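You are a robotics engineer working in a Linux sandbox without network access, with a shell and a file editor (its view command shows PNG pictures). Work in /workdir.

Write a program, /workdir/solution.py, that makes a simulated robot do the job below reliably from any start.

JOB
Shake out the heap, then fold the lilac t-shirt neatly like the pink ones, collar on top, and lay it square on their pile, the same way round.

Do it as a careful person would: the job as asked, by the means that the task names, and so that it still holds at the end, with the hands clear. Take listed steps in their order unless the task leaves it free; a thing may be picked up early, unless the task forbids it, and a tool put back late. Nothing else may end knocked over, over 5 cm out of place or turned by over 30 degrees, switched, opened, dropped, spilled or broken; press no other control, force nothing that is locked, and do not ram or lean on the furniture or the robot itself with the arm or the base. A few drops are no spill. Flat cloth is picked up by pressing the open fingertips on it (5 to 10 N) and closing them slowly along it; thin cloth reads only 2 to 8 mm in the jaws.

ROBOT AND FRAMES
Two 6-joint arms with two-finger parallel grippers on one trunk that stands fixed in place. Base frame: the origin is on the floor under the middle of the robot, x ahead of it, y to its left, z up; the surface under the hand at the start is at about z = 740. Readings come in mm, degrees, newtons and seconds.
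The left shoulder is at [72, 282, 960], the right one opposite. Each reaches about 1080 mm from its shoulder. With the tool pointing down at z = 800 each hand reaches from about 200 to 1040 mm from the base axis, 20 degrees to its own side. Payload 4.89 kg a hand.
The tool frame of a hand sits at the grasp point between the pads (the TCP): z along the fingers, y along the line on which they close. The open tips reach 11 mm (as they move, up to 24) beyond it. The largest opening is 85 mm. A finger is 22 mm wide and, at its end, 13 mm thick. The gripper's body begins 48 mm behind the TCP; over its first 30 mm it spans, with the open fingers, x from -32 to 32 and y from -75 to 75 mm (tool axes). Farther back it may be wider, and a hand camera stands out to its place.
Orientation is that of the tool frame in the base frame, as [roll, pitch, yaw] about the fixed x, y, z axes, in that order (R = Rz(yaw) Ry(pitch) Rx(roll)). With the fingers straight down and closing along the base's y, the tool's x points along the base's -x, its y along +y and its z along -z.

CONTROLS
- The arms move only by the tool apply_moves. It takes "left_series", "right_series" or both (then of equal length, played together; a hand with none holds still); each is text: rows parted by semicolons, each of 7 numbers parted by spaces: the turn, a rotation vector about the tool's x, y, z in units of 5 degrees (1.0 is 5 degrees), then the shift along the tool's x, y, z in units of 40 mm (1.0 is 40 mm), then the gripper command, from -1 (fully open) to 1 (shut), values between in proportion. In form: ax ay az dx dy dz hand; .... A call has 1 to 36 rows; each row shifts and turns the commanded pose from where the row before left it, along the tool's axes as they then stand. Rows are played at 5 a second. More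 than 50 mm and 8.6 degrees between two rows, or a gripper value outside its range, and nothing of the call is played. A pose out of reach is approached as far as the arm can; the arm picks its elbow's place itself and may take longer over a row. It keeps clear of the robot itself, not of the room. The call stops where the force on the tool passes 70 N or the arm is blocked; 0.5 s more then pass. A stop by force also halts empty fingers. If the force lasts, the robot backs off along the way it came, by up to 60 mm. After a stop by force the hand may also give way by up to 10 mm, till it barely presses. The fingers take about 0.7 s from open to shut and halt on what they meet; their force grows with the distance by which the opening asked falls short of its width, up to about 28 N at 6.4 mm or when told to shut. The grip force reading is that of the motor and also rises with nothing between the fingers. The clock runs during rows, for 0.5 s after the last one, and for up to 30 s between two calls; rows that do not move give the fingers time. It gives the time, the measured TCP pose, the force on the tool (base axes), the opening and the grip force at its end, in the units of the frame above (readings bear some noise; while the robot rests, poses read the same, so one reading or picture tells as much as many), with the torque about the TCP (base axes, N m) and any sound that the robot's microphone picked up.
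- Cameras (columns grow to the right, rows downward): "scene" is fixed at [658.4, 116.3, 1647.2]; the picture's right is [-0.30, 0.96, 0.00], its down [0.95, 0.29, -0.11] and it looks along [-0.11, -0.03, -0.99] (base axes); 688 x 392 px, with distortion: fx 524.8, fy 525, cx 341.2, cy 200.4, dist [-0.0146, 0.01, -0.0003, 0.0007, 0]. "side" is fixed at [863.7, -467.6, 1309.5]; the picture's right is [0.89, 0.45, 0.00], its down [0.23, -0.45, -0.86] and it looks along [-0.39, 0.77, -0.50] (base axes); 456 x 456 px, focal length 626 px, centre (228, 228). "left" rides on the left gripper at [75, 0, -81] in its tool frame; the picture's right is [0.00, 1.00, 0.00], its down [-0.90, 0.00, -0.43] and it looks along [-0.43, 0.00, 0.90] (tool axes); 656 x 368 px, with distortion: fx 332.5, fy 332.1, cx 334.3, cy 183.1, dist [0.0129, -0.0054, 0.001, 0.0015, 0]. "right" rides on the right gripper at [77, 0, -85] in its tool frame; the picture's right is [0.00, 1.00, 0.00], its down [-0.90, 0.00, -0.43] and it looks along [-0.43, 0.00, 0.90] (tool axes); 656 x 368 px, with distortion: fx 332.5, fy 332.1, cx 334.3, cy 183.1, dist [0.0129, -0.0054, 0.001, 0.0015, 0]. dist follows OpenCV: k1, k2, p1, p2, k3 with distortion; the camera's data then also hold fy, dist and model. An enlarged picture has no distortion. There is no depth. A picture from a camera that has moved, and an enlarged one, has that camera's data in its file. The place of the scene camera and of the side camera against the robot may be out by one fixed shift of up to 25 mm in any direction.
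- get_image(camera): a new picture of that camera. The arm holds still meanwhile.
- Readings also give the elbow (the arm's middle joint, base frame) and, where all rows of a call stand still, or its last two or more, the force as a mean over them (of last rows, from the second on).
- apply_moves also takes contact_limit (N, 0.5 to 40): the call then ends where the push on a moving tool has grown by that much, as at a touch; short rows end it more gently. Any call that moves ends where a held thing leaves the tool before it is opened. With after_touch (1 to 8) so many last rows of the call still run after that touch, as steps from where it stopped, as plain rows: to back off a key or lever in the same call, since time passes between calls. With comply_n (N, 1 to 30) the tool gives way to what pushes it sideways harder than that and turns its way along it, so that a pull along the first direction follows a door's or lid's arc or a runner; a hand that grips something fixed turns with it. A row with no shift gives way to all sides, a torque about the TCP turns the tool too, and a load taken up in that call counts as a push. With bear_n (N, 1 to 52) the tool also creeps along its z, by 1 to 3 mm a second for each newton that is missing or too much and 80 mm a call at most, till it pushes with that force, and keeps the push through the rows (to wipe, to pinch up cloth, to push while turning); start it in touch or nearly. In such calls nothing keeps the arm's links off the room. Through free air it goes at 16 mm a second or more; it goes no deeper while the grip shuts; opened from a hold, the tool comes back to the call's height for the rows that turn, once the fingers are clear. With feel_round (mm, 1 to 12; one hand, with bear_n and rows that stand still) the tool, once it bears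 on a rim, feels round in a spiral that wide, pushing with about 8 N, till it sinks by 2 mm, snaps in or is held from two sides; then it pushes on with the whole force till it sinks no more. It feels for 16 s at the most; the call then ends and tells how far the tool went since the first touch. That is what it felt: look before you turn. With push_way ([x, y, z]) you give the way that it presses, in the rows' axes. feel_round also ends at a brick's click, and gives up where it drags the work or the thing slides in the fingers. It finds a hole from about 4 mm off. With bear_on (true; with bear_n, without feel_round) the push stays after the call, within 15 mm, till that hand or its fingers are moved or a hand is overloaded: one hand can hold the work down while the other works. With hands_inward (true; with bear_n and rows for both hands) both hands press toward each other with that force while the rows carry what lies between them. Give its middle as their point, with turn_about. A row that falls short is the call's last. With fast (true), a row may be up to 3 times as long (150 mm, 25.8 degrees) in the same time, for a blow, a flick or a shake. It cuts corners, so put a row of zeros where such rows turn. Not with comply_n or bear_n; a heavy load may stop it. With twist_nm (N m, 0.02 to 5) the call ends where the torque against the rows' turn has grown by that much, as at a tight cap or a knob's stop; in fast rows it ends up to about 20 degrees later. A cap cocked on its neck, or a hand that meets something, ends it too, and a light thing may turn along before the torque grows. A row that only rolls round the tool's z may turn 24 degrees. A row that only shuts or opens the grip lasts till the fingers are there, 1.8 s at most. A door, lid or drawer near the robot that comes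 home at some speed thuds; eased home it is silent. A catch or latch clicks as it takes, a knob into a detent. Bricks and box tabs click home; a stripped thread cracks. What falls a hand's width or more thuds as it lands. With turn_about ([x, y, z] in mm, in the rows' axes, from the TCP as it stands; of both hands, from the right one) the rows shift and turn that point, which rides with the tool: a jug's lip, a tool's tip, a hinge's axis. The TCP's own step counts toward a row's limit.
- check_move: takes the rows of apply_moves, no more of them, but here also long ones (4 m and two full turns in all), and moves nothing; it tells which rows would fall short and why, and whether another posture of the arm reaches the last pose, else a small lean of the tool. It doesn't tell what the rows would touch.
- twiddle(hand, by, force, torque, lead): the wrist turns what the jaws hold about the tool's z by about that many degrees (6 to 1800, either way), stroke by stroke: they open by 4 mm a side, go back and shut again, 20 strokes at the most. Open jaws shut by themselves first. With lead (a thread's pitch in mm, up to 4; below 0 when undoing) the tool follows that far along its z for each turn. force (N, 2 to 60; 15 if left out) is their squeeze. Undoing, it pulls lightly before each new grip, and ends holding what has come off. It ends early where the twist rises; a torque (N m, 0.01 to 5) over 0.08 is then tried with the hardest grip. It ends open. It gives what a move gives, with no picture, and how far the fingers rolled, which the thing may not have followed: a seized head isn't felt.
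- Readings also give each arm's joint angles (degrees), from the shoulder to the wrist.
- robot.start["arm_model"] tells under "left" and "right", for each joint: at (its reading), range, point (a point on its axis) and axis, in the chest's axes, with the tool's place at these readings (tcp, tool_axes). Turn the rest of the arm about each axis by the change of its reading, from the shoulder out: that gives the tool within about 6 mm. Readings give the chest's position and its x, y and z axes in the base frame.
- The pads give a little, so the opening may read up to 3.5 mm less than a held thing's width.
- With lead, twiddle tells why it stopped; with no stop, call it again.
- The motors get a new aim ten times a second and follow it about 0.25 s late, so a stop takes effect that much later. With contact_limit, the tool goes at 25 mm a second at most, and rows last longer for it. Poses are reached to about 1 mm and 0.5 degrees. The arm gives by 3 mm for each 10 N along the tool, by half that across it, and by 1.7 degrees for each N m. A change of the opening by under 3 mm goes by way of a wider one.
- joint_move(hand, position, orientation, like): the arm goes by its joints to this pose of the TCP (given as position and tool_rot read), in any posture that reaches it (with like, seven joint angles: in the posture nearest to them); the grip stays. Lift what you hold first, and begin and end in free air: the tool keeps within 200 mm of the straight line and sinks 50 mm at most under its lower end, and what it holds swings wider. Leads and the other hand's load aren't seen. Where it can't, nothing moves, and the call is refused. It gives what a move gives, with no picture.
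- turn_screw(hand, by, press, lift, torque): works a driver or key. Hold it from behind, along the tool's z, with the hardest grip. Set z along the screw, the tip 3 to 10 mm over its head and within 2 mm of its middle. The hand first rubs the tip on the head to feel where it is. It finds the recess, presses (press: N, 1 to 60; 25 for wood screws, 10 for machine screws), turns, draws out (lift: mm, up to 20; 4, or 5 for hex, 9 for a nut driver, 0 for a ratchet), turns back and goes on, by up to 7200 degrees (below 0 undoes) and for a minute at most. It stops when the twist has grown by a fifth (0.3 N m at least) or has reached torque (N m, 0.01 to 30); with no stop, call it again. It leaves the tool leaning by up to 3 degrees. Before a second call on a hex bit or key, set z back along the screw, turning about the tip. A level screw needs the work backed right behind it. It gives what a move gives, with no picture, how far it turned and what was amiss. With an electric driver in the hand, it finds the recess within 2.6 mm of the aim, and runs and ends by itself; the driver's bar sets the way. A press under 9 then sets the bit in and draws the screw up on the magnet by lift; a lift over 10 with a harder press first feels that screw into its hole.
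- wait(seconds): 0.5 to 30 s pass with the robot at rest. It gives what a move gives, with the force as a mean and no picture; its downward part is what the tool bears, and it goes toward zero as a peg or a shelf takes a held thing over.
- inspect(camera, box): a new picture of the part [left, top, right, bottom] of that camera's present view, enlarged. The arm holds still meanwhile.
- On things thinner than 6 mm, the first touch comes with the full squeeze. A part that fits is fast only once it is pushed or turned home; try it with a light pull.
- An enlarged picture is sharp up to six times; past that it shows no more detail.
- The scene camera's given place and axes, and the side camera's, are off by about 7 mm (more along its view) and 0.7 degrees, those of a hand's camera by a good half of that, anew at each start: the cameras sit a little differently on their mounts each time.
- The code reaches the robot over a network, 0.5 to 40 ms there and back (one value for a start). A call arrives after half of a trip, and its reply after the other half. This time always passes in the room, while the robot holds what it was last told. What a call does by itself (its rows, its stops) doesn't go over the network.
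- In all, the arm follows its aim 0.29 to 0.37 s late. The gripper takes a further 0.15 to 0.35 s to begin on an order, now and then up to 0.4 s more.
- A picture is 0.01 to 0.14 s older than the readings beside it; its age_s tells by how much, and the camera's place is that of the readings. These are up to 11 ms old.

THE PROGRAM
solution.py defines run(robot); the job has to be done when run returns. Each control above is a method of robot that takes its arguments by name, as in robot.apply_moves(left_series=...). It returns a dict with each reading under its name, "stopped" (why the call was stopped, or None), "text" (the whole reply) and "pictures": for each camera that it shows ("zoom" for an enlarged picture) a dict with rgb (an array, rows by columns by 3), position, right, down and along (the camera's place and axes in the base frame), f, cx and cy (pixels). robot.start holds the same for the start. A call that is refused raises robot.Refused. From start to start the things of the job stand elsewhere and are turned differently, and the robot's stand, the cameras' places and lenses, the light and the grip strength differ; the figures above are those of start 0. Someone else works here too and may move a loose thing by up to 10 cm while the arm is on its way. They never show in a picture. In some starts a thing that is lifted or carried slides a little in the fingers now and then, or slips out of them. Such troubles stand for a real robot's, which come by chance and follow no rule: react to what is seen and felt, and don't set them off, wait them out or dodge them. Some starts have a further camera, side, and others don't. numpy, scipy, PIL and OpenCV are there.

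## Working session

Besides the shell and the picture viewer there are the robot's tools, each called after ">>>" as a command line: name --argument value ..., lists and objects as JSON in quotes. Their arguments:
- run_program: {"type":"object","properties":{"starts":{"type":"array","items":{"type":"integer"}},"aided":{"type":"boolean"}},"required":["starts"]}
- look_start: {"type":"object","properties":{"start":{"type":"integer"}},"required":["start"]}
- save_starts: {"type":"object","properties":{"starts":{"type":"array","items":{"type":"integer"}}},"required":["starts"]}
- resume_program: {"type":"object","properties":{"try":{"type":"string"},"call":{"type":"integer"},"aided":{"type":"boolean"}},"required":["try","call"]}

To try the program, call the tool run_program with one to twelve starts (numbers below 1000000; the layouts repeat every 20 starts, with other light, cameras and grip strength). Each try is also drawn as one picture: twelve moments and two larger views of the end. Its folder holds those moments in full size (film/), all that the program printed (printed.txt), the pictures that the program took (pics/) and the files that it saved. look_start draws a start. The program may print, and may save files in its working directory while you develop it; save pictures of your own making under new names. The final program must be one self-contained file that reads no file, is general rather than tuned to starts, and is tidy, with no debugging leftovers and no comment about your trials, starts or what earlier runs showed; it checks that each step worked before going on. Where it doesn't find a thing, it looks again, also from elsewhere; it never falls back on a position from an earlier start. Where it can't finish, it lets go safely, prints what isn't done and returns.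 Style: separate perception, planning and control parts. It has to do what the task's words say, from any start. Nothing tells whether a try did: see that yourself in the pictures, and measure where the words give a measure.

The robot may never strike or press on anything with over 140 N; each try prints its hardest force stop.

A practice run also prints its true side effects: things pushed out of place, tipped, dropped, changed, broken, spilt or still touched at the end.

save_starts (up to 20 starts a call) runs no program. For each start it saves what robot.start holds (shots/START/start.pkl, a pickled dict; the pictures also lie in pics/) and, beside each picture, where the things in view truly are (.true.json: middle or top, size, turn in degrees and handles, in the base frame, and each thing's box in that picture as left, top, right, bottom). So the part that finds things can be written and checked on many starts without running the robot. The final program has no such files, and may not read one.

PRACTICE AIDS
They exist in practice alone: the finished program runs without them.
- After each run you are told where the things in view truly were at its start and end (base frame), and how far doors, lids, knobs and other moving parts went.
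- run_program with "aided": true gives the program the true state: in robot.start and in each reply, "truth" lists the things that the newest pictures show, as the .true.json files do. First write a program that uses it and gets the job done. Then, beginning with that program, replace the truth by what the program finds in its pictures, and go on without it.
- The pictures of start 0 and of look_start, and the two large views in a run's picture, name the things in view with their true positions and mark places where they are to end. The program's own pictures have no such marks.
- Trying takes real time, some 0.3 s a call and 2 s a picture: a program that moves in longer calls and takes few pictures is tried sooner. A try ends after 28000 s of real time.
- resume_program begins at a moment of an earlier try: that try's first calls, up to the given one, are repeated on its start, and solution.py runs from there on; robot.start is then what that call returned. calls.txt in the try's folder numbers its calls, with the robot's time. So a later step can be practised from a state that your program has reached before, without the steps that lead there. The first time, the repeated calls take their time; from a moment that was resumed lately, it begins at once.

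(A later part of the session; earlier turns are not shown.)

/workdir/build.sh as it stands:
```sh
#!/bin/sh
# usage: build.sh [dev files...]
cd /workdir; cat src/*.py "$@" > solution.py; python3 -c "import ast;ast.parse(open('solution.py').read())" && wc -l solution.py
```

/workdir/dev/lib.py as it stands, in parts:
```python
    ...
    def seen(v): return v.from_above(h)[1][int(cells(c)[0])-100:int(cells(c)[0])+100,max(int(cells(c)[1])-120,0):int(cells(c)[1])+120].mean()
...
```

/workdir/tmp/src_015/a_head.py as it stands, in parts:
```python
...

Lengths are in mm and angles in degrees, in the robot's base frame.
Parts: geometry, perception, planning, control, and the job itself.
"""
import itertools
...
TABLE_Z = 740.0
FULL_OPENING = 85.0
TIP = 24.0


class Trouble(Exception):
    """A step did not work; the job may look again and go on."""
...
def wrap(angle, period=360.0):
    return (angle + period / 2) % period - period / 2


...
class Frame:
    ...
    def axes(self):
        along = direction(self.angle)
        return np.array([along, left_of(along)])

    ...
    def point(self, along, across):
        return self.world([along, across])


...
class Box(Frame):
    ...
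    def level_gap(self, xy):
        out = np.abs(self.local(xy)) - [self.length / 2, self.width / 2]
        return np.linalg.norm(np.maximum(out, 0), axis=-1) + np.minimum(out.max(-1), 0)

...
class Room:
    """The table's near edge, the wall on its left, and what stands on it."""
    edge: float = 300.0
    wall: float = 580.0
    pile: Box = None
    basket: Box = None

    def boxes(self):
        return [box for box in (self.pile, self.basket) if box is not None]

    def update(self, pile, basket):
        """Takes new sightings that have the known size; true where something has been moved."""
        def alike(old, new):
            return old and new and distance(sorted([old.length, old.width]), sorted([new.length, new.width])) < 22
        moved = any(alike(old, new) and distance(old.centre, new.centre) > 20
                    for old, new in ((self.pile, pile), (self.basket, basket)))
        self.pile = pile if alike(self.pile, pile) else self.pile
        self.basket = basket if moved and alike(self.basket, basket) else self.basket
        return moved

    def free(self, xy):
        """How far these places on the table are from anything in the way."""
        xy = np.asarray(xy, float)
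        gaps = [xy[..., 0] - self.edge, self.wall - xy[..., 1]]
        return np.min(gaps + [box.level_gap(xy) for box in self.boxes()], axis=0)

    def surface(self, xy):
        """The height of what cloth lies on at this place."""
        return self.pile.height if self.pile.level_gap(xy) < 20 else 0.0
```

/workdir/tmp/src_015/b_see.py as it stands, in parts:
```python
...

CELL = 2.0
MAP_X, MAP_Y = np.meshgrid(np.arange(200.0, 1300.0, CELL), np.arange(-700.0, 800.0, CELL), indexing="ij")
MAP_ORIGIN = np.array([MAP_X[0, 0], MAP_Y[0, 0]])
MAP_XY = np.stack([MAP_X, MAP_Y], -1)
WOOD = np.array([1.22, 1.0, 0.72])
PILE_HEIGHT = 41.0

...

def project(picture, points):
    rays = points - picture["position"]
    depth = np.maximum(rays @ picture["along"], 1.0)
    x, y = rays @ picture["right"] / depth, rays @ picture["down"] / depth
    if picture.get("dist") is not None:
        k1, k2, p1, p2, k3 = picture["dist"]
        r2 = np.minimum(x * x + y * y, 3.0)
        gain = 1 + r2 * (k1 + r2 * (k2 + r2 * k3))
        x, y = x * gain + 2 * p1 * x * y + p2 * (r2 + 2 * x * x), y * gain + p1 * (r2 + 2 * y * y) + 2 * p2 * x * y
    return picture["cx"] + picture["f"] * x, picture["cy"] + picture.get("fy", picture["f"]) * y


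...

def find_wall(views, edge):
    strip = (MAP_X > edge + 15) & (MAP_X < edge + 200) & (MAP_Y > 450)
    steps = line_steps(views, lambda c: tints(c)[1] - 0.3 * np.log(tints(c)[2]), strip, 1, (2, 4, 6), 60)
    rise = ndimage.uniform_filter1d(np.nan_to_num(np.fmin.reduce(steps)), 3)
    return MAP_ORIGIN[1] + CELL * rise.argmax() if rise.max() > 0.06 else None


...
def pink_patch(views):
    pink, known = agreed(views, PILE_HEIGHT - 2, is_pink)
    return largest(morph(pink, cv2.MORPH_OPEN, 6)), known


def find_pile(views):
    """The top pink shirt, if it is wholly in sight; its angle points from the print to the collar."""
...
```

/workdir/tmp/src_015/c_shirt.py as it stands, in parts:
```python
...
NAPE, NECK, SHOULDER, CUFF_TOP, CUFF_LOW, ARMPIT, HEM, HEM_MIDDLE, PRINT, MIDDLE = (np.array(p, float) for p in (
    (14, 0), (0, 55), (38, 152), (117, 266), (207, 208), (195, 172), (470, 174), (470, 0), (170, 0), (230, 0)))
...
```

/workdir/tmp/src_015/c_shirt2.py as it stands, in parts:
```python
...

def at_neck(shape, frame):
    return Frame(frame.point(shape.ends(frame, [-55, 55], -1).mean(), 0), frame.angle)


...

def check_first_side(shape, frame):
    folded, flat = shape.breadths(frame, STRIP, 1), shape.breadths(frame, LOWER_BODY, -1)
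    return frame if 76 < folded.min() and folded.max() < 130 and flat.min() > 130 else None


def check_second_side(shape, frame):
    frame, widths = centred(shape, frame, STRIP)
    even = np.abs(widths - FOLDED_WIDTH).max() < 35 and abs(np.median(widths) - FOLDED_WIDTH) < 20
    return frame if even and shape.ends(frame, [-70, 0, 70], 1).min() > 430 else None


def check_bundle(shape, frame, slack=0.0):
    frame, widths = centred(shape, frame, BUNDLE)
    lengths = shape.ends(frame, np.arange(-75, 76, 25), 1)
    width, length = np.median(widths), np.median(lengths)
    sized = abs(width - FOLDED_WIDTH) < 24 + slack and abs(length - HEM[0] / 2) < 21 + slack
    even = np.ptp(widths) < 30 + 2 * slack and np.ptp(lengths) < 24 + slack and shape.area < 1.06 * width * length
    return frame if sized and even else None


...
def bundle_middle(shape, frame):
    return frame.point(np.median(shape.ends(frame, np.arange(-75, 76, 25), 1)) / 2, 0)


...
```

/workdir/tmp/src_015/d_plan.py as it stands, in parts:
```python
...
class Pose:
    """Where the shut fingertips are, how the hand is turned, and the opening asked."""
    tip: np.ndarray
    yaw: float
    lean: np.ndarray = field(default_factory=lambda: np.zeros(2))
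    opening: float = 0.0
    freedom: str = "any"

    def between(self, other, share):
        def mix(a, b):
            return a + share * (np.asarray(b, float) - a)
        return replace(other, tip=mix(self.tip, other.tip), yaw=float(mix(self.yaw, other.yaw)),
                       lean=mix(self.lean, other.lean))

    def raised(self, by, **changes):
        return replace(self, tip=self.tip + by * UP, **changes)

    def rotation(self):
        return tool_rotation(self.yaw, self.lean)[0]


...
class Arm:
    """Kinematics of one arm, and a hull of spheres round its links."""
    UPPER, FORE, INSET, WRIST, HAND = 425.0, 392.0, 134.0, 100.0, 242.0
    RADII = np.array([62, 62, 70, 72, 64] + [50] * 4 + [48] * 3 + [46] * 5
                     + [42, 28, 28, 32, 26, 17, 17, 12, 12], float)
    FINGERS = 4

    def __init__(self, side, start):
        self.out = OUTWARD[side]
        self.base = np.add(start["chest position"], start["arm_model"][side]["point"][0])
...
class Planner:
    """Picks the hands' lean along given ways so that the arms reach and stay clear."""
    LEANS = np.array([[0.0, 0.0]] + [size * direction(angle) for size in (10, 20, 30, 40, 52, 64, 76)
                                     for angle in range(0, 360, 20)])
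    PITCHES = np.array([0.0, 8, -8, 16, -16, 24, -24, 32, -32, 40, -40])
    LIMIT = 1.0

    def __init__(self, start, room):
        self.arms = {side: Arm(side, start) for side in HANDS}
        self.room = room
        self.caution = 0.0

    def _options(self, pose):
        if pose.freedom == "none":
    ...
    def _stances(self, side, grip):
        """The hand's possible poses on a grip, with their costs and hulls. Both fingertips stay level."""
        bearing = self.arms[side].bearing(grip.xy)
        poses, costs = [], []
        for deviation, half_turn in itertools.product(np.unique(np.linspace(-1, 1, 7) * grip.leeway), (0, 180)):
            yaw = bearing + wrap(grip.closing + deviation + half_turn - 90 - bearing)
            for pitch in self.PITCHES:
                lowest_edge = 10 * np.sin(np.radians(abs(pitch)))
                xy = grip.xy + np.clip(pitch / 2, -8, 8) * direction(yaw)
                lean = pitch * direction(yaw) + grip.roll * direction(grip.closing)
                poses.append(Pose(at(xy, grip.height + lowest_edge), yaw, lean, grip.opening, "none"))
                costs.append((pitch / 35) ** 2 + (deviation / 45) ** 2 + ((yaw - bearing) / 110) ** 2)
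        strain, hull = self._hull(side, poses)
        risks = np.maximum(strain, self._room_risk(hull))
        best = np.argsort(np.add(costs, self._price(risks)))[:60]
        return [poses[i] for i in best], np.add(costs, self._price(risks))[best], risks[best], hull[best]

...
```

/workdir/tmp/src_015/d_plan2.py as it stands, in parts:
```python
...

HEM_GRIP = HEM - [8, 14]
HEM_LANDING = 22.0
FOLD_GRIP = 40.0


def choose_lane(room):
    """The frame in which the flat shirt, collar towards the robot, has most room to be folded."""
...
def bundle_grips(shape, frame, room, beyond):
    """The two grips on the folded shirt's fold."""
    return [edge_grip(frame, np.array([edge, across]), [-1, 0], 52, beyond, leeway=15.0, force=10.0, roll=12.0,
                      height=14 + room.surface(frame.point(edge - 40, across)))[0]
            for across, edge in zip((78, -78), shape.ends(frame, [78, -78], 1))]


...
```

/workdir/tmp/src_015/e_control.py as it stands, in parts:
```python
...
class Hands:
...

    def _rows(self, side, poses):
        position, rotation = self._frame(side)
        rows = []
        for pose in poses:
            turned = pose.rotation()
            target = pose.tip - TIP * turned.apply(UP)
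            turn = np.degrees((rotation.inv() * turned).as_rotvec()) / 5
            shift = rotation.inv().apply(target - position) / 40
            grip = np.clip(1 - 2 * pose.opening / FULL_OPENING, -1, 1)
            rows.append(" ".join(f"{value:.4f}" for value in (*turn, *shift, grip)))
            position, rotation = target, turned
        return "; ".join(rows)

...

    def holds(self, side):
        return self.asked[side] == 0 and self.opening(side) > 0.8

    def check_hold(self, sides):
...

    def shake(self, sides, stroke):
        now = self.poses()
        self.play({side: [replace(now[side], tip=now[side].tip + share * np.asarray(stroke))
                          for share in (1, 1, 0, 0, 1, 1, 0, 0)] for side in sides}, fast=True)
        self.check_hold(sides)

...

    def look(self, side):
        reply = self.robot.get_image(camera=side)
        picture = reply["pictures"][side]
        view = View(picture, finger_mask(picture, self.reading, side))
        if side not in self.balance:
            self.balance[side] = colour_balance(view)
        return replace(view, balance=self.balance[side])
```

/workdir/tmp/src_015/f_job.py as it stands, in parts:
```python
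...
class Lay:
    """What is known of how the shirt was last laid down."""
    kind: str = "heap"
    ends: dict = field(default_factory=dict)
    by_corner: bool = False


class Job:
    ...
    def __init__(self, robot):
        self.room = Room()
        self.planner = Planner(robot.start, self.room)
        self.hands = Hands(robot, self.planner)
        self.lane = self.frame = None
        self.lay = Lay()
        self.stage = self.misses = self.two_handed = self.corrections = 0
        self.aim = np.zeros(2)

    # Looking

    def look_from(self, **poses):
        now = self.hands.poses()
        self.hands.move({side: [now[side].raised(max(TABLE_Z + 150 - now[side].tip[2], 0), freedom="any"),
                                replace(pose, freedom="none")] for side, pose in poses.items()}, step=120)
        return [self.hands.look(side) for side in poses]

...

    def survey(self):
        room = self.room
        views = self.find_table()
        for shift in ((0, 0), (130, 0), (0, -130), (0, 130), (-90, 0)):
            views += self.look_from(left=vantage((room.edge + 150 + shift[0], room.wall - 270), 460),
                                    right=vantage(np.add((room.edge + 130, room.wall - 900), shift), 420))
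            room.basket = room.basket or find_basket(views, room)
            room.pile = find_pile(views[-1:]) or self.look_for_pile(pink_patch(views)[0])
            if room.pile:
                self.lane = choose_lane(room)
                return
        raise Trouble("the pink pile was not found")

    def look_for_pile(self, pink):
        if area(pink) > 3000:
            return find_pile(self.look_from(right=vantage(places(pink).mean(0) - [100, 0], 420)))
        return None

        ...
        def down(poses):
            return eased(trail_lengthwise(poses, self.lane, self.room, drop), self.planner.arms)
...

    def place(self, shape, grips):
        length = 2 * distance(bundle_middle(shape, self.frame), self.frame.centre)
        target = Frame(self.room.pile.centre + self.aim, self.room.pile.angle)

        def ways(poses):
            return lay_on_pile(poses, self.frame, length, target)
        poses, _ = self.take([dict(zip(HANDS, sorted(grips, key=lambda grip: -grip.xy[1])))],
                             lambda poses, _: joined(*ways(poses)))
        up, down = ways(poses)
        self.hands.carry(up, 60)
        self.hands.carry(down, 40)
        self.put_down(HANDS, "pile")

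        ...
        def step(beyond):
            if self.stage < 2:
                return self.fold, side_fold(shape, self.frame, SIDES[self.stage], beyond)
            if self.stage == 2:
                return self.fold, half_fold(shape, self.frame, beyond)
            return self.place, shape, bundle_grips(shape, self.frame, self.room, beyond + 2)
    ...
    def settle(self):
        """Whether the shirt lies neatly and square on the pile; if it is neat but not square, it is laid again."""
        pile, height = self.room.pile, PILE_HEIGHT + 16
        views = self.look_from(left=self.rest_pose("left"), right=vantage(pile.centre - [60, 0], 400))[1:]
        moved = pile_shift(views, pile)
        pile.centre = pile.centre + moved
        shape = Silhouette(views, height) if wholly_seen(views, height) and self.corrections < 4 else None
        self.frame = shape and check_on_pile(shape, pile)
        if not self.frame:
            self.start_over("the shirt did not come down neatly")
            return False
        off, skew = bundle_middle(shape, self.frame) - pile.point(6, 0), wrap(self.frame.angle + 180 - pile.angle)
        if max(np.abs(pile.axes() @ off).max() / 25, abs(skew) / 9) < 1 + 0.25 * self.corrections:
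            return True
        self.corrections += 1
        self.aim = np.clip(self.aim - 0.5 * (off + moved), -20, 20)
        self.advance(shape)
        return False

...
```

View /workdir/tmp/seq.png

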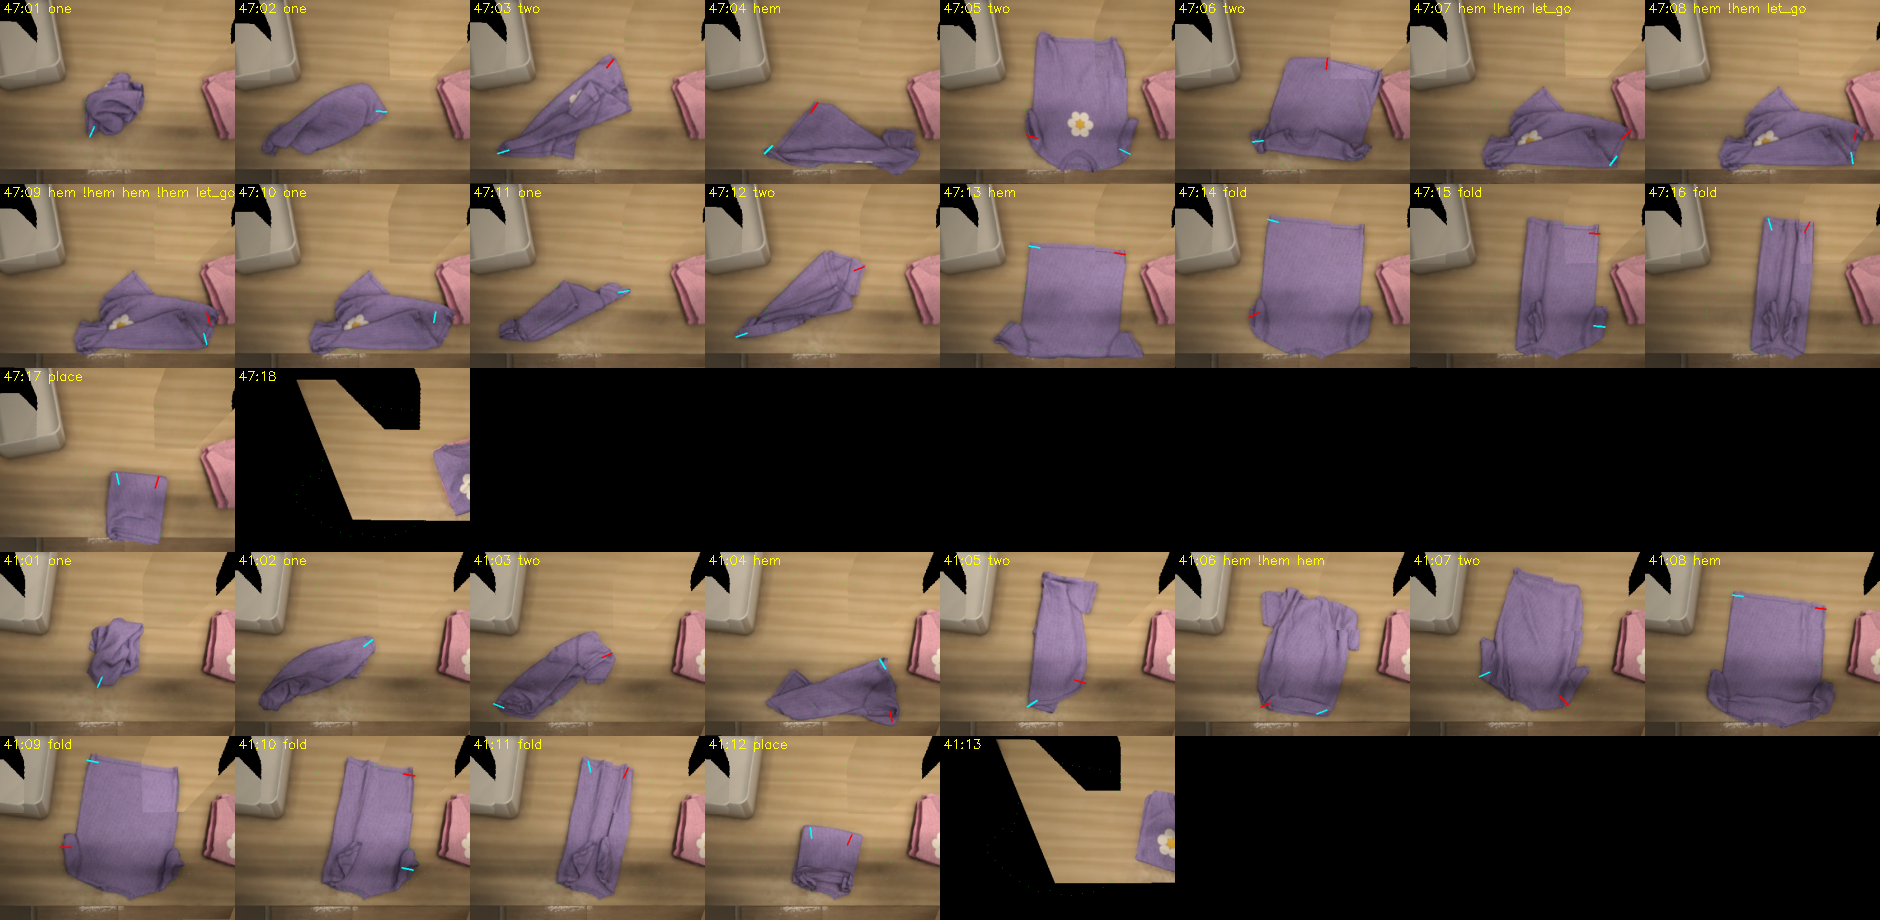

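```bash
cd /workdir && sed -n '/2857/,/3138/p' runs/015_start47/log.txt | grep 'PINCH\|bear' | cut -c1-220; python3 - <<'E'
def sub(path,old,new):
    s=open(path).read(); assert s.count(old)==1,(path,old,s.count(old)); open(path,'w').write(s.replace(old,new))
A,B,C,C2,D,D2,E_,F=['src/'+n+'.py' for n in ('a_head','b_see','c_shirt','c_shirt2','d_plan','d_plan2','e_control','f_job')]
# behaviour
sub(A,'''        """The height of what cloth lies on at this place."""
        return self.pile.height if self.pile.level_gap(xy) < 20 else 0.0
''','''        """The height at which to pinch: the pile's top only well inside its rim."""
        return self.pile.height if self.pile.level_gap(xy) < -30 else 0.0
''')
sub(D2,"room.surface(frame.point(edge - 40, across))","room.surface(frame.point(edge / 2, 0))")
sub(D2,"FOLD_GRIP = 40.0","FOLD_GRIP = 50.0")
sub(F,'''        off, skew = bundle_middle(shape, self.frame) - pile.point(6, 0), wrap(self.frame.angle + 180 - pile.angle)
        if max(np.abs(pile.axes() @ off).max() / 25, abs(skew) / 9) < 1 + 0.25 * self.corrections:
''','''        off, skew = bundle_middle(shape, self.frame) - pile.point(10, 0), wrap(self.frame.angle + 180 - pile.angle)
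        if max(np.abs(pile.axes() @ off).max() / 22, abs(skew) / 9) < 1 + 0.25 * self.corrections:
''')
sub(F,'''    def survey(self):
        room = self.room
''','''    def survey(self):
        """Finds the table, the pile and any basket, from more places if need be, and picks the lane."""
        room = self.room
''')
sub(F,'''            room.pile = find_pile(views[-1:]) or self.look_for_pile(pink_patch(views)[0])
            if room.pile:
                self.lane = choose_lane(room)
                return
        raise Trouble("the pink pile was not found")
''','''            room.pile = room.pile or find_pile(views[-1:]) or self.look_for_pile(pink_patch(views)[0])
            if room.pile and room.basket:
                break
        if not room.pile:
            raise Trouble("the pink pile was not found")
        self.lane = choose_lane(room)
''')
# documentation
sub(A,'''Lengths are in mm and angles in degrees, in the robot's base frame.
Parts: geometry, perception, planning, control, and the job itself.
''','''The shirt is lifted, shaken and trailed over the table, first by one hand and then by two, until it lies
flat and face down in a free lane with its collar towards the robot. Both sides are folded in and the hem is
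laid behind the collar. Carried by that last fold, the bundle turns over as it is laid on the pile.
The hand cameras check every step.

Lengths are in mm and angles in degrees, in the robot's base frame.
Parts: geometry, perception, planning, control, and the job itself.
''')
sub(A,'''FULL_OPENING = 85.0
TIP = 24.0
''','''FULL_OPENING = 85.0
TIP = 24.0  # how far the shut fingertips reach beyond the grasp point
''')
sub(A,'''    """The table's near edge, the wall on its left, and what stands on it."""
''','''    """The table's near edge, the wall on its left, and what stands on it.

    Edge and wall begin as cautious bounds for the first look; no cloth is touched until both have been seen.
    """
''')
sub(B,'''CELL = 2.0
''','''# Pictures are projected on a map of the table, with square cells of this size.
CELL = 2.0
''')
sub(B,'''WOOD = np.array([1.22, 1.0, 0.72])
''','''WOOD = np.array([1.22, 1.0, 0.72])  # the tint to which the table top is balanced
''')
sub(B,'''def project(picture, points):
''','''def project(picture, points):
    """The columns and rows at which a picture shows these points."""
''')
sub(B,'''def find_wall(views, edge):
''','''def find_wall(views, edge):
    """The foot of the wall: where the wood gives way to a duller, bluer tone."""
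''')
sub(C2,'''def at_neck(shape, frame):
''','''def at_neck(shape, frame):
    """The frame slid along its axis to where the shirt begins."""
''')
sub(C2,'''def check_first_side(shape, frame):
''','''def check_first_side(shape, frame):
    """One long edge is the fold; the other side still lies flat."""
''')
sub(C2,'''def check_second_side(shape, frame):
''','''def check_second_side(shape, frame):
    """An even strip, as wide as the pink shirts and still at full length."""
''')
sub(C2,'''def check_bundle(shape, frame, slack=0.0):
''','''def check_bundle(shape, frame, slack=0.0):
    """A rectangle of that width and half that length, with nothing sticking out."""
''')
sub(D,'''    """Where the shut fingertips are, how the hand is turned, and the opening asked."""
''','''    """Where the shut fingertips are, how the hand is turned, the opening asked, and whether the lean is free."""
''')
sub(D,'''        """Kinematics of one arm, and a hull of spheres round its links."""'''[4:],'''    """Kinematics of one arm, and a hull of spheres round its links; the last spheres are the fingers."""''')
sub(D,'''    """Picks the hands' lean along given ways so that the arms reach and stay clear."""
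''','''    """Picks the hands' lean along given ways so that the arms reach and stay clear.

    A risk is 0 where there is room to spare and reaches the limit where there is just enough.
    """
''')
sub(D2,'''HEM_GRIP = HEM - [8, 14]
HEM_LANDING = 22.0
FOLD_GRIP = 50.0
''','''HEM_GRIP = HEM - [8, 14]  # where the fingers hold a corner of the hem
HEM_LANDING = 22.0  # how far below the neck the hem is laid
FOLD_GRIP = 50.0  # how far the bundle's fold settles behind the fingers that lay it down
''')
sub(F,'''    """What is known of how the shirt was last laid down."""
''','''    """How the shirt was last laid down: by which kind of hold, and where the hands let go."""
''')
sub(F,'''        self.stage = self.misses = self.two_handed = self.corrections = 0
        self.aim = np.zeros(2)
''','''        self.stage = 0  # how many folds and placings lie behind
        self.misses = 0  # empty pinches in a row
        self.two_handed = 0  # two-handed lifts in a row
        self.corrections = 0  # times that the bundle was laid again
        self.aim = np.zeros(2)  # the shift that those have shown to be needed
''')
sub(F,'''    def look_from(self, **poses):
''','''    def look_from(self, **poses):
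        """Takes the named hands to these poses, by way of a safe height, and gives their views."""
''')
sub(F,'''    def place(self, shape, grips):
''','''    def place(self, shape, grips):
        """Carries the bundle by its fold and lays it on the pile."""
''')
sub(E_,'''    def holds(self, side):
''','''    def holds(self, side):
        """Whether the fingers, told to shut, are kept apart by cloth."""
''')
sub(E_,'''    def shake(self, sides, stroke):
''','''    def shake(self, sides, stroke):
        """Two quick strokes out and back."""
''')
sub(E_,'''    def _rows(self, side, poses):
''','''    def _rows(self, side, poses):
        """The poses as the robot's text of steps, from where the hand is now."""
''')
sub(E_,'''    def look(self, side):
''','''    def look(self, side):
        """A new view from a hand's camera, in the colour balance of its first one."""
''')
E
awk 'length>120{print FILENAME":"FNR": "length}' src/*.py; grep -n 'freedom' src/*.py | cut -c1-170; ./build.sh
```

```text
[2857] #139 t=167.9 (+3.2, 62s) 10 rows {'bear_n': 6.0} | L [488, -143, 767] f[-1, 1, 8] o3.6 g2 | R [568, -159, 803] f[-1, 1, 4] o0.0 g15
[2920] PINCH {'left': ([488, -143, 745], -83, [4, -32], 40), 'right': ([572, -155, 785], 87, [1, 24], 40)}
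[2998] #153 t=184.9 (+3.7, 68s) 10 rows {'bear_n': 7.0} | L [504, -131, 768] f[2, 1, 10] o4.5 g6 | R [558, -157, 795] f[0, 1, 0] o0.2 g16
[3054] PINCH {'left': ([499, -137, 745], -73, [9, -31], 40), 'right': ([572, -148, 785], 107, [-7, 23], 40)}
[3138] #167 t=203.7 (+3.2, 58s) 10 rows {'bear_n': 8.0} | L [510, -125, 768] f[2, 0, 10] o4.0 g4 | R [560, -152, 792] f[0, 0, 0] o0.3 g14
src/d_plan.py:14:    freedom: str = "any"
src/d_plan.py:59:                pose.freedom = "any"
src/d_plan.py:150:        if pose.freedom == "none":
src/d_plan.py:213:            ends = {side: goals[side][index] if side in goals else replace(now[side], freedom="none") for side in HANDS}
src/f_job.py:37:        self.hands.move({side: [now[side].raised(max(TABLE_Z + 150 - now[side].tip[2], 0), freedom="any"),
src/f_job.py:38:                                replace(pose, freedom="none")] for side, pose in poses.items()}, step=120)
src/f_job.py:107:        self.hands.move({side: [poses[side].raised(150, freedom="any"), poses[side].raised(60)] if side in poses
src/f_job.py:133:                                 else [now[side].raised(30, freedom="any"), self.rest_pose(side)] for side in HANDS})
1656 solution.py
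```

```bash
cd /workdir && sed -i 's/freedom: str = "any"/may_lean: bool = True/; s/pose.freedom = "any"/pose.may_lean = True/; s/if pose.freedom == "none":/if not pose.may_lean:/; s/freedom="none"/may_lean=False/g; s/freedom="any"/may_lean=True/g; s/grip.opening, "none"))/grip.opening, may_lean=False))/' src/d_plan.py src/f_job.py && grep -n 'freedom\|"none"\|"any"' src/*.py dev/mock.py dev/replay.py dev/wrap.py dev/decide.py dev/lib.py | cut -c1-140; grep -n may_lean src/*.py | cut -c1-160; awk 'length>120{print FILENAME":"FNR": "length}' src/*.py; time P=0.05 N=16 sh dev/mockall.sh 4
```

```text
src/d_plan.py:14:    may_lean: bool = True
src/d_plan.py:59:                pose.may_lean = True
src/d_plan.py:150:        if not pose.may_lean:
src/d_plan.py:213:            ends = {side: goals[side][index] if side in goals else replace(now[side], may_lean=False) for side in HANDS}
src/d_plan.py:252:                poses.append(Pose(at(xy, grip.height + lowest_edge), yaw, lean, grip.opening, may_lean=False))
src/f_job.py:37:        self.hands.move({side: [now[side].raised(max(TABLE_Z + 150 - now[side].tip[2], 0), may_lean=True),
src/f_job.py:38:                                replace(pose, may_lean=False)] for side, pose in poses.items()}, step=120)
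src/f_job.py:107:        self.hands.move({side: [poses[side].raised(150, may_lean=True), poses[side].raised(60)] if side in poses
src/f_job.py:133:                                 else [now[side].raised(30, may_lean=True), self.rest_pose(side)] for side in HANDS})
0 e501 lane -20,125,-15 t=247 cpu 23 FAIL-hang_by_one0@150 one one two:two FAIL-hang_by_two0@164(held) two:sleeves hem FAIL-fold0@241(held) fold fold fold FAIL-place3@255(held) place place {'Trying again: a move stopped: slip.', 'Trying again: the right hand has no hold of the shirt.', 'Trying again: the left hand has no hold of
1 e399 lane 40,202,-15 t=325 cpu 27 one one two:two FAIL-hang_by_two0@168(held) one FAIL-hang_by_one0@152 one FAIL-hang_by_one0@151 one FAIL-hang_by_one0@147 one two:two two:sleeves hem two:sleeves hem {'Not done: the shirt is not neatly shaken out flat, nor folded on one side, nor folded on both sides, nor folded in half, nor l
2 e397 lane -10,89,-8 t=289 cpu 27 FAIL-hang_by_one0@147 one FAIL-hang_by_one0@147 one FAIL-hang_by_two0@170(held) FAIL-hang_by_one0@147 FAIL-hang_by_one0@150 one one FAIL-hang_by_two0@168(held) one FAIL-hang_by_one0@147 one two:two two:sleeves FAIL-hang_by_hem0@184(held) {'Not done: the shirt is not neatly shaken out flat, nor 
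3 e350 lane 40,180,-18 t=296 cpu 22 one one two:two two:sleeves FAIL-hang_by_hem0@187(held) one one two:two two:sleeves hem fold fold fold place place {'Trying again: the left hand has no hold of the shirt.'}
4 e450 lane 0,168,-18 t=307 cpu 22 one FAIL-hang_by_one0@151 one one two:two FAIL-hang_by_two0@164(held) two:sleeves FAIL-hang_by_hem0@187(held) one FAIL-hang_by_one0@147 one two:two two:sleeves hem fold fold {'Trying again: a move stopped: slip.', 'Trying again: the right hand has no hold of the shirt.', 'Not done: the shirt is
5 e400 lane 20,67,-8 t=297 cpu 21 FAIL-hang_by_one0@147 one one FAIL-hang_by_two0@164(held) two:two two:sleeves hem FAIL-hang_by_two0@168(held) one one FAIL-hang_by_two0@164(held) FAIL-hang_by_two0@170(held) FAIL-hang_by_one0@147 FAIL-hang_by_one0@147 one one {'Not done: the shirt is not neatly shaken out flat, nor folded on one
6 e450 lane 0,95,-5 t=293 cpu 20 FAIL-hang_by_one0@147 one one FAIL-hang_by_two0@164(held) FAIL-hang_by_two0@164(held) two:two two:sleeves FAIL-hang_by_hem0@184(held) hem FAIL-hang_by_two0@168(held) one one two:two two:sleeves hem fold {'Trying again: the left hand has no hold of the shirt.', 'Trying again: the right hand has no
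7 e451 lane 0,151,-5 t=255 cpu 17 FAIL-hang_by_one0@152 one one two:two two:sleeves hem two:sleeves hem fold fold fold place place {'Trying again: a move stopped: slip.'}
8 e500 lane -20,94,-2 t=229 cpu 19 one one two:two FAIL-hang_by_two0@164(held) two:sleeves hem FAIL-hang_by_two0@164(held) fold fold fold place FAIL-place4@251(held) place {'Trying again: the right hand has no hold of the shirt.', 'Trying again: the left hand has no hold of the shirt.'}
9 e350 lane 20,195,-12 t=319 cpu 27 one one FAIL-hang_by_two0@167(held) one one FAIL-hang_by_two0@164(held) two:two FAIL-hang_by_two0@169(held) one one two:two two:sleeves hem two:sleeves FAIL-hang_by_hem0@187(held) one {'Trying again: a move stopped: slip.', 'Trying again: the left hand has no hold of the shirt.', 'Not done: th
10 e497 lane -20,93,-5 t=203 cpu 19 one one two:two two:sleeves hem fold fold fold place FAIL-place4@251(held) place {'Trying again: the left hand has no hold of the shirt.'}
11 e293 lane 30,207,-12 t=208 cpu 18 FAIL-hang_by_one0@147 one one two:two two:sleeves hem fold fold fold place place {'Trying again: the left hand has no hold of the shirt.'}
12 e400 lane -20,84,-10 t=257 cpu 23 one FAIL-hang_by_one0@147 FAIL-hang_by_one0@151 one one two:two FAIL-hang_by_two0@164(held) two:sleeves hem fold fold fold place place {'Trying again: a move stopped: slip.', 'Trying again: the left hand has no hold of the shirt.'}
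13 e396 lane 30,112,-10 t=276 cpu 23 FAIL-hang_by_one0@150 FAIL-hang_by_one0@147 FAIL-hang_by_one0@150 one one two:two two:sleeves FAIL-hang_by_hem0@184(held) hem fold fold FAIL-fold2@241(held) FAIL-fold2@241(held) fold place place {'Trying again: a move stopped: slip.', 'Trying again: the left hand has no hold of the shirt.', '
14 e352 lane 40,162,-5 t=308 cpu 22 one FAIL-hang_by_one0@152 one one FAIL-hang_by_two0@164(held) two:two FAIL-hang_by_two0@168(held) one one FAIL-hang_by_two0@164(held) two:two FAIL-hang_by_two0@170(held) one one two:two two:sleeves {'Not done: the shirt is not neatly shaken out flat, nor folded on one side, nor folded on both 
15 e500 lane -20,96,-8 t=278 cpu 22 one one FAIL-hang_by_two0@169(held) one one two:two two:sleeves FAIL-hang_by_hem0@184 FAIL-hang_by_hem0@184 FAIL-hang_by_two0@164(held) hem FAIL-fold0@241(held) fold fold fold place place {'Trying again: a move stopped: slip.', 'Trying again: the left hand has no hold of the shirt.', 'Trying a
16 e447 lane -10,153,-12 t=205 cpu 13 one one two:two two:sleeves FAIL-hang_by_hem0@184 hem fold FAIL-fold1@241(held) fold fold place place {'Trying again: a move stopped: slip.'}
17 e399 lane 10,137,-18 t=214 cpu 12 one one two:two two:sleeves hem FAIL-fold0@241(held) fold fold fold place place {'Trying again: the right hand has no hold of the shirt.'}
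18 e400 lane 40,155,-10 t=289 cpu 25 one one FAIL-hang_by_two0@169(held) FAIL-hang_by_one0@147 one FAIL-hang_by_one0@150 FAIL-hang_by_one0@152 one one two:two FAIL-hang_by_two0@164(held) two:sleeves FAIL-hang_by_hem0@184(held) FAIL-hang_by_hem0@184(held) hem fold {'Not done: the shirt is not neatly folded on one side, nor folded
19 e450 lane 0,185,-12 t=309 cpu 23 one one FAIL-hang_by_two0@168(held) one one two:two FAIL-hang_by_two0@168(held) one one two:two FAIL-hang_by_two0@164 FAIL-hang_by_two0@164(held) two:sleeves hem FAIL-fold0@241(held) fold fold {'Not done: the shirt is not neatly folded on both sides, nor folded in half, nor laid on the pile.',
real	3m47.635s
user	6m59.935s
sys	0m5.293s
```

```bash
cd /workdir && grep -c 'Giving up\|Traceback' tmp/o1 tmp/o2; ./build.sh && grep -n 'open(\|pickle\|import time\|truth\|debug' solution.py; md5sum solution.py; cp solution.py tmp/solution_016.py; cp -r src tmp/src_016
```

```text
tmp/o1:0
tmp/o2:0
1656 solution.py
de1e3d88e9a0ff13ec2177ae742e4bb1  solution.py
```

>>> run_program --starts '[1062,2064,3070,4071,9073,10075,11077,12079,13067,14068,15072,16061]'

```text
start 1062: the program ran to its end; ended at 241 s after 196 calls; force stops 0; side effects: none; picture: runs/016_start1062/film.png
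truly, at the start (base frame, mm): lilac t-shirt middle [642.0, 86.0, 772.0]; folded pink t-shirt middle [665.0, -301.0, 771.0], turned -112.0 degrees; folded pink t-shirt middle [675.0, -297.0, 750.0], turned -115.0 degrees; white laundry basket middle [780.0, 418.0, 790.0], turned 178.0 degrees
truly, at the end (base frame, mm): lilac t-shirt middle [658.0, -307.0, 795.0]; folded pink t-shirt middle [665.0, -301.0, 771.0], turned -112.0 degrees; folded pink t-shirt middle [675.0, -297.0, 750.0], turned -115.0 degrees
Done: the lilac shirt lies folded on the pile.

start 2064: the program ran to its end; ended at 357 s after 282 calls; force stops 0; side effects: none; picture: runs/016_start2064/film.png
truly, at the start (base frame, mm): lilac t-shirt middle [671.0, 151.0, 770.0]; folded pink t-shirt middle [684.0, -287.0, 771.0], turned -58.0 degrees; folded pink t-shirt middle [689.0, -278.0, 750.0], turned -60.0 degrees; white laundry basket middle [848.0, 452.0, 790.0], turned 155.0 degrees
truly, at the end (base frame, mm): lilac t-shirt middle [674.0, -284.0, 799.0]; folded pink t-shirt middle [684.0, -287.0, 771.0], turned -58.0 degrees; folded pink t-shirt middle [689.0, -278.0, 750.0], turned -60.0 degrees
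Trying again: a move fell short.
Trying again: a move fell short.
Done: the lilac shirt lies folded on the pile.

start 3070: the program ran to its end; ended at 205 s after 176 calls; force stops 0; side effects: none; picture: runs/016_start3070/film.png
truly, at the start (base frame, mm): lilac t-shirt middle [747.0, 150.0, 772.0]; folded pink t-shirt middle [779.0, -282.0, 771.0], turned -76.0 degrees; folded pink t-shirt middle [789.0, -269.0, 750.0], turned -78.0 degrees; white laundry basket middle [942.0, 432.0, 790.0], turned -176.0 degrees
truly, at the end (base frame, mm): lilac t-shirt middle [779.0, -288.0, 798.0]; folded pink t-shirt middle [779.0, -282.0, 771.0], turned -76.0 degrees; folded pink t-shirt middle [789.0, -269.0, 750.0], turned -78.0 degrees
Done: the lilac shirt lies folded on the pile.

start 4071: the program ran to its end; ended at 209 s after 176 calls; force stops 0; side effects: none; picture: runs/016_start4071/film.png
truly, at the start (base frame, mm): lilac t-shirt middle [522.0, 204.0, 770.0]; folded pink t-shirt middle [496.0, -193.0, 771.0], turned -65.0 degrees; folded pink t-shirt middle [503.0, -185.0, 750.0], turned -68.0 degrees; white laundry basket middle [738.0, 486.0, 790.0], turned -166.0 degrees
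truly, at the end (base frame, mm): lilac t-shirt middle [497.0, -200.0, 798.0]; folded pink t-shirt middle [496.0, -193.0, 771.0], turned -65.0 degrees; folded pink t-shirt middle [503.0, -185.0, 750.0], turned -68.0 degrees
Done: the lilac shirt lies folded on the pile.

start 9073: the program ran to its end; ended at 228 s after 196 calls; force stops 0; side effects: none; picture: runs/016_start9073/film.png
truly, at the start (base frame, mm): lilac t-shirt middle [625.0, 94.0, 770.0]; folded pink t-shirt middle [615.0, -298.0, 771.0], turned -64.0 degrees; folded pink t-shirt middle [622.0, -290.0, 750.0], turned -66.0 degrees; white laundry basket middle [815.0, 447.0, 790.0], turned 177.0 degrees
truly, at the end (base frame, mm): lilac t-shirt middle [607.0, -295.0, 795.0]; folded pink t-shirt middle [615.0, -298.0, 771.0], turned -64.0 degrees; folded pink t-shirt middle [622.0, -290.0, 750.0], turned -66.0 degrees
Done: the lilac shirt lies folded on the pile.

start 10075: the program ran to its end; ended at 395 s after 322 calls; force stops 0; side effects: none; picture: runs/016_start10075/film.png
truly, at the start (base frame, mm): lilac t-shirt middle [713.0, 112.0, 772.0]; folded pink t-shirt middle [674.0, -329.0, 771.0], turned -88.0 degrees; folded pink t-shirt middle [682.0, -324.0, 750.0], turned -91.0 degrees
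truly, at the end (base frame, mm): lilac t-shirt middle [662.0, -325.0, 796.0]; folded pink t-shirt middle [674.0, -329.0, 771.0], turned -88.0 degrees; folded pink t-shirt middle [682.0, -324.0, 750.0], turned -91.0 degrees
Starting over: the shirt is not neatly folded in half.
Done: the lilac shirt lies folded on the pile.

start 11077: the program ran to its end; ended at 2 s after 4 calls; force stops 0; side effects: none; picture: runs/016_start11077/film.png
truly, at the start (base frame, mm): lilac t-shirt middle [609.0, 102.0, 772.0]; folded pink t-shirt middle [620.0, -298.0, 771.0], turned -88.0 degrees; folded pink t-shirt middle [629.0, -293.0, 750.0], turned -91.0 degrees; white laundry basket middle [884.0, 407.0, 790.0], turned 177.0 degrees
truly, at the end (base frame, mm): lilac t-shirt middle [609.0, 102.0, 772.0]
Giving up: there is no clear way for the arms.
Not done: the shirt is not neatly shaken out flat, nor folded on one side, nor folded on both sides, nor folded in half, nor laid on the pile.

start 12079: the program ran to its end; ended at 212 s after 176 calls; force stops 0; side effects: none; picture: runs/016_start12079/film.png
truly, at the start (base frame, mm): lilac t-shirt middle [673.0, 155.0, 770.0]; folded pink t-shirt middle [692.0, -235.0, 771.0], turned -92.0 degrees; folded pink t-shirt middle [700.0, -233.0, 750.0], turned -94.0 degrees
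truly, at the end (base frame, mm): lilac t-shirt middle [702.0, -240.0, 798.0]; folded pink t-shirt middle [692.0, -235.0, 771.0], turned -92.0 degrees; folded pink t-shirt middle [700.0, -233.0, 750.0], turned -94.0 degrees
Done: the lilac shirt lies folded on the pile.

start 13067: the program ran to its end; ended at 282 s after 235 calls; force stops 0; side effects: none; picture: runs/016_start13067/film.png
truly, at the start (base frame, mm): lilac t-shirt middle [672.0, 198.0, 770.0]; folded pink t-shirt middle [682.0, -244.0, 771.0], turned -72.0 degrees; folded pink t-shirt middle [692.0, -230.0, 750.0], turned -75.0 degrees
truly, at the end (base frame, mm): lilac t-shirt middle [673.0, -236.0, 797.0]; folded pink t-shirt middle [682.0, -244.0, 771.0], turned -72.0 degrees; folded pink t-shirt middle [692.0, -230.0, 750.0], turned -75.0 degrees
Done: the lilac shirt lies folded on the pile.

start 14068: the program ran to its end; ended at 203 s after 176 calls; force stops 0; side effects: none; picture: runs/016_start14068/film.png
truly, at the start (base frame, mm): lilac t-shirt middle [747.0, 149.0, 772.0]; folded pink t-shirt middle [750.0, -311.0, 771.0], turned -85.0 degrees; folded pink t-shirt middle [763.0, -303.0, 750.0], turned -88.0 degrees
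truly, at the end (base frame, mm): lilac t-shirt middle [754.0, -315.0, 797.0]; folded pink t-shirt middle [750.0, -311.0, 771.0], turned -85.0 degrees; folded pink t-shirt middle [763.0, -303.0, 750.0], turned -88.0 degrees
Done: the lilac shirt lies folded on the pile.

start 15072: the program ran to its end; ended at 437 s after 368 calls; force stops 0; side effects: none; picture: runs/016_start15072/film.png
truly, at the start (base frame, mm): lilac t-shirt middle [638.0, 116.0, 772.0]; folded pink t-shirt middle [626.0, -347.0, 771.0], turned -95.0 degrees; folded pink t-shirt middle [635.0, -348.0, 750.0], turned -97.0 degrees
truly, at the end (base frame, mm): lilac t-shirt middle [623.0, -360.0, 795.0]; folded pink t-shirt middle [626.0, -347.0, 771.0], turned -95.0 degrees; folded pink t-shirt middle [635.0, -348.0, 750.0], turned -97.0 degrees
Trying again: the left hand has no hold of the shirt.
Done: the lilac shirt lies folded on the pile.

start 16061: the program ran to its end; ended at 254 s after 216 calls; force stops 0; side effects: none; picture: runs/016_start16061/film.png
truly, at the start (base frame, mm): lilac t-shirt middle [646.0, 193.0, 772.0]; folded pink t-shirt middle [653.0, -238.0, 771.0], turned -102.0 degrees; folded pink t-shirt middle [662.0, -241.0, 750.0], turned -104.0 degrees
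truly, at the end (base frame, mm): lilac t-shirt middle [653.0, -234.0, 797.0]; folded pink t-shirt middle [652.0, -238.0, 771.0], turned -102.0 degrees; folded pink t-shirt middle [662.0, -241.0, 750.0], turned -104.0 degrees
Done: the lilac shirt lies folded on the pile.
```

```bash
cd /workdir; cat runs/016_start11077/calls.txt | cut -c1-400; ls runs/016_start11077 runs/016_start11077/pics; cat runs/016_start11077/printed.txt; head -5 runs/016_start2064/calls.txt | cut -c1-300
```

```text
1 0.1 s check_move
2 1.8 s apply_moves
3 1.8 s get_image
4 2.0 s get_image
runs/016_start11077:
calls.txt
film
film.png
pics
printed.txt
solution.py

runs/016_start11077/pics:
000_left.json
000_left.png
000_right.json
000_right.png
000_scene.json
000_scene.png
000_side.json
000_side.png
003_left.json
003_left.png
004_right.json
004_right.png
Giving up: there is no clear way for the arms.
Not done: the shirt is not neatly shaken out flat, nor folded on one side, nor folded on both sides, nor folded in half, nor laid on the pile.
1 0.1 s check_move
2 1.6 s apply_moves
3 1.7 s get_image
4 1.8 s get_image
5 2.6 s check_move
```

>>> save_starts --starts '[11077]'

```text
shots/11077: start.pkl, pics/000_scene.true.json, pics/000_right.true.json, pics/000_left.true.json, pics/000_side.true.json
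```

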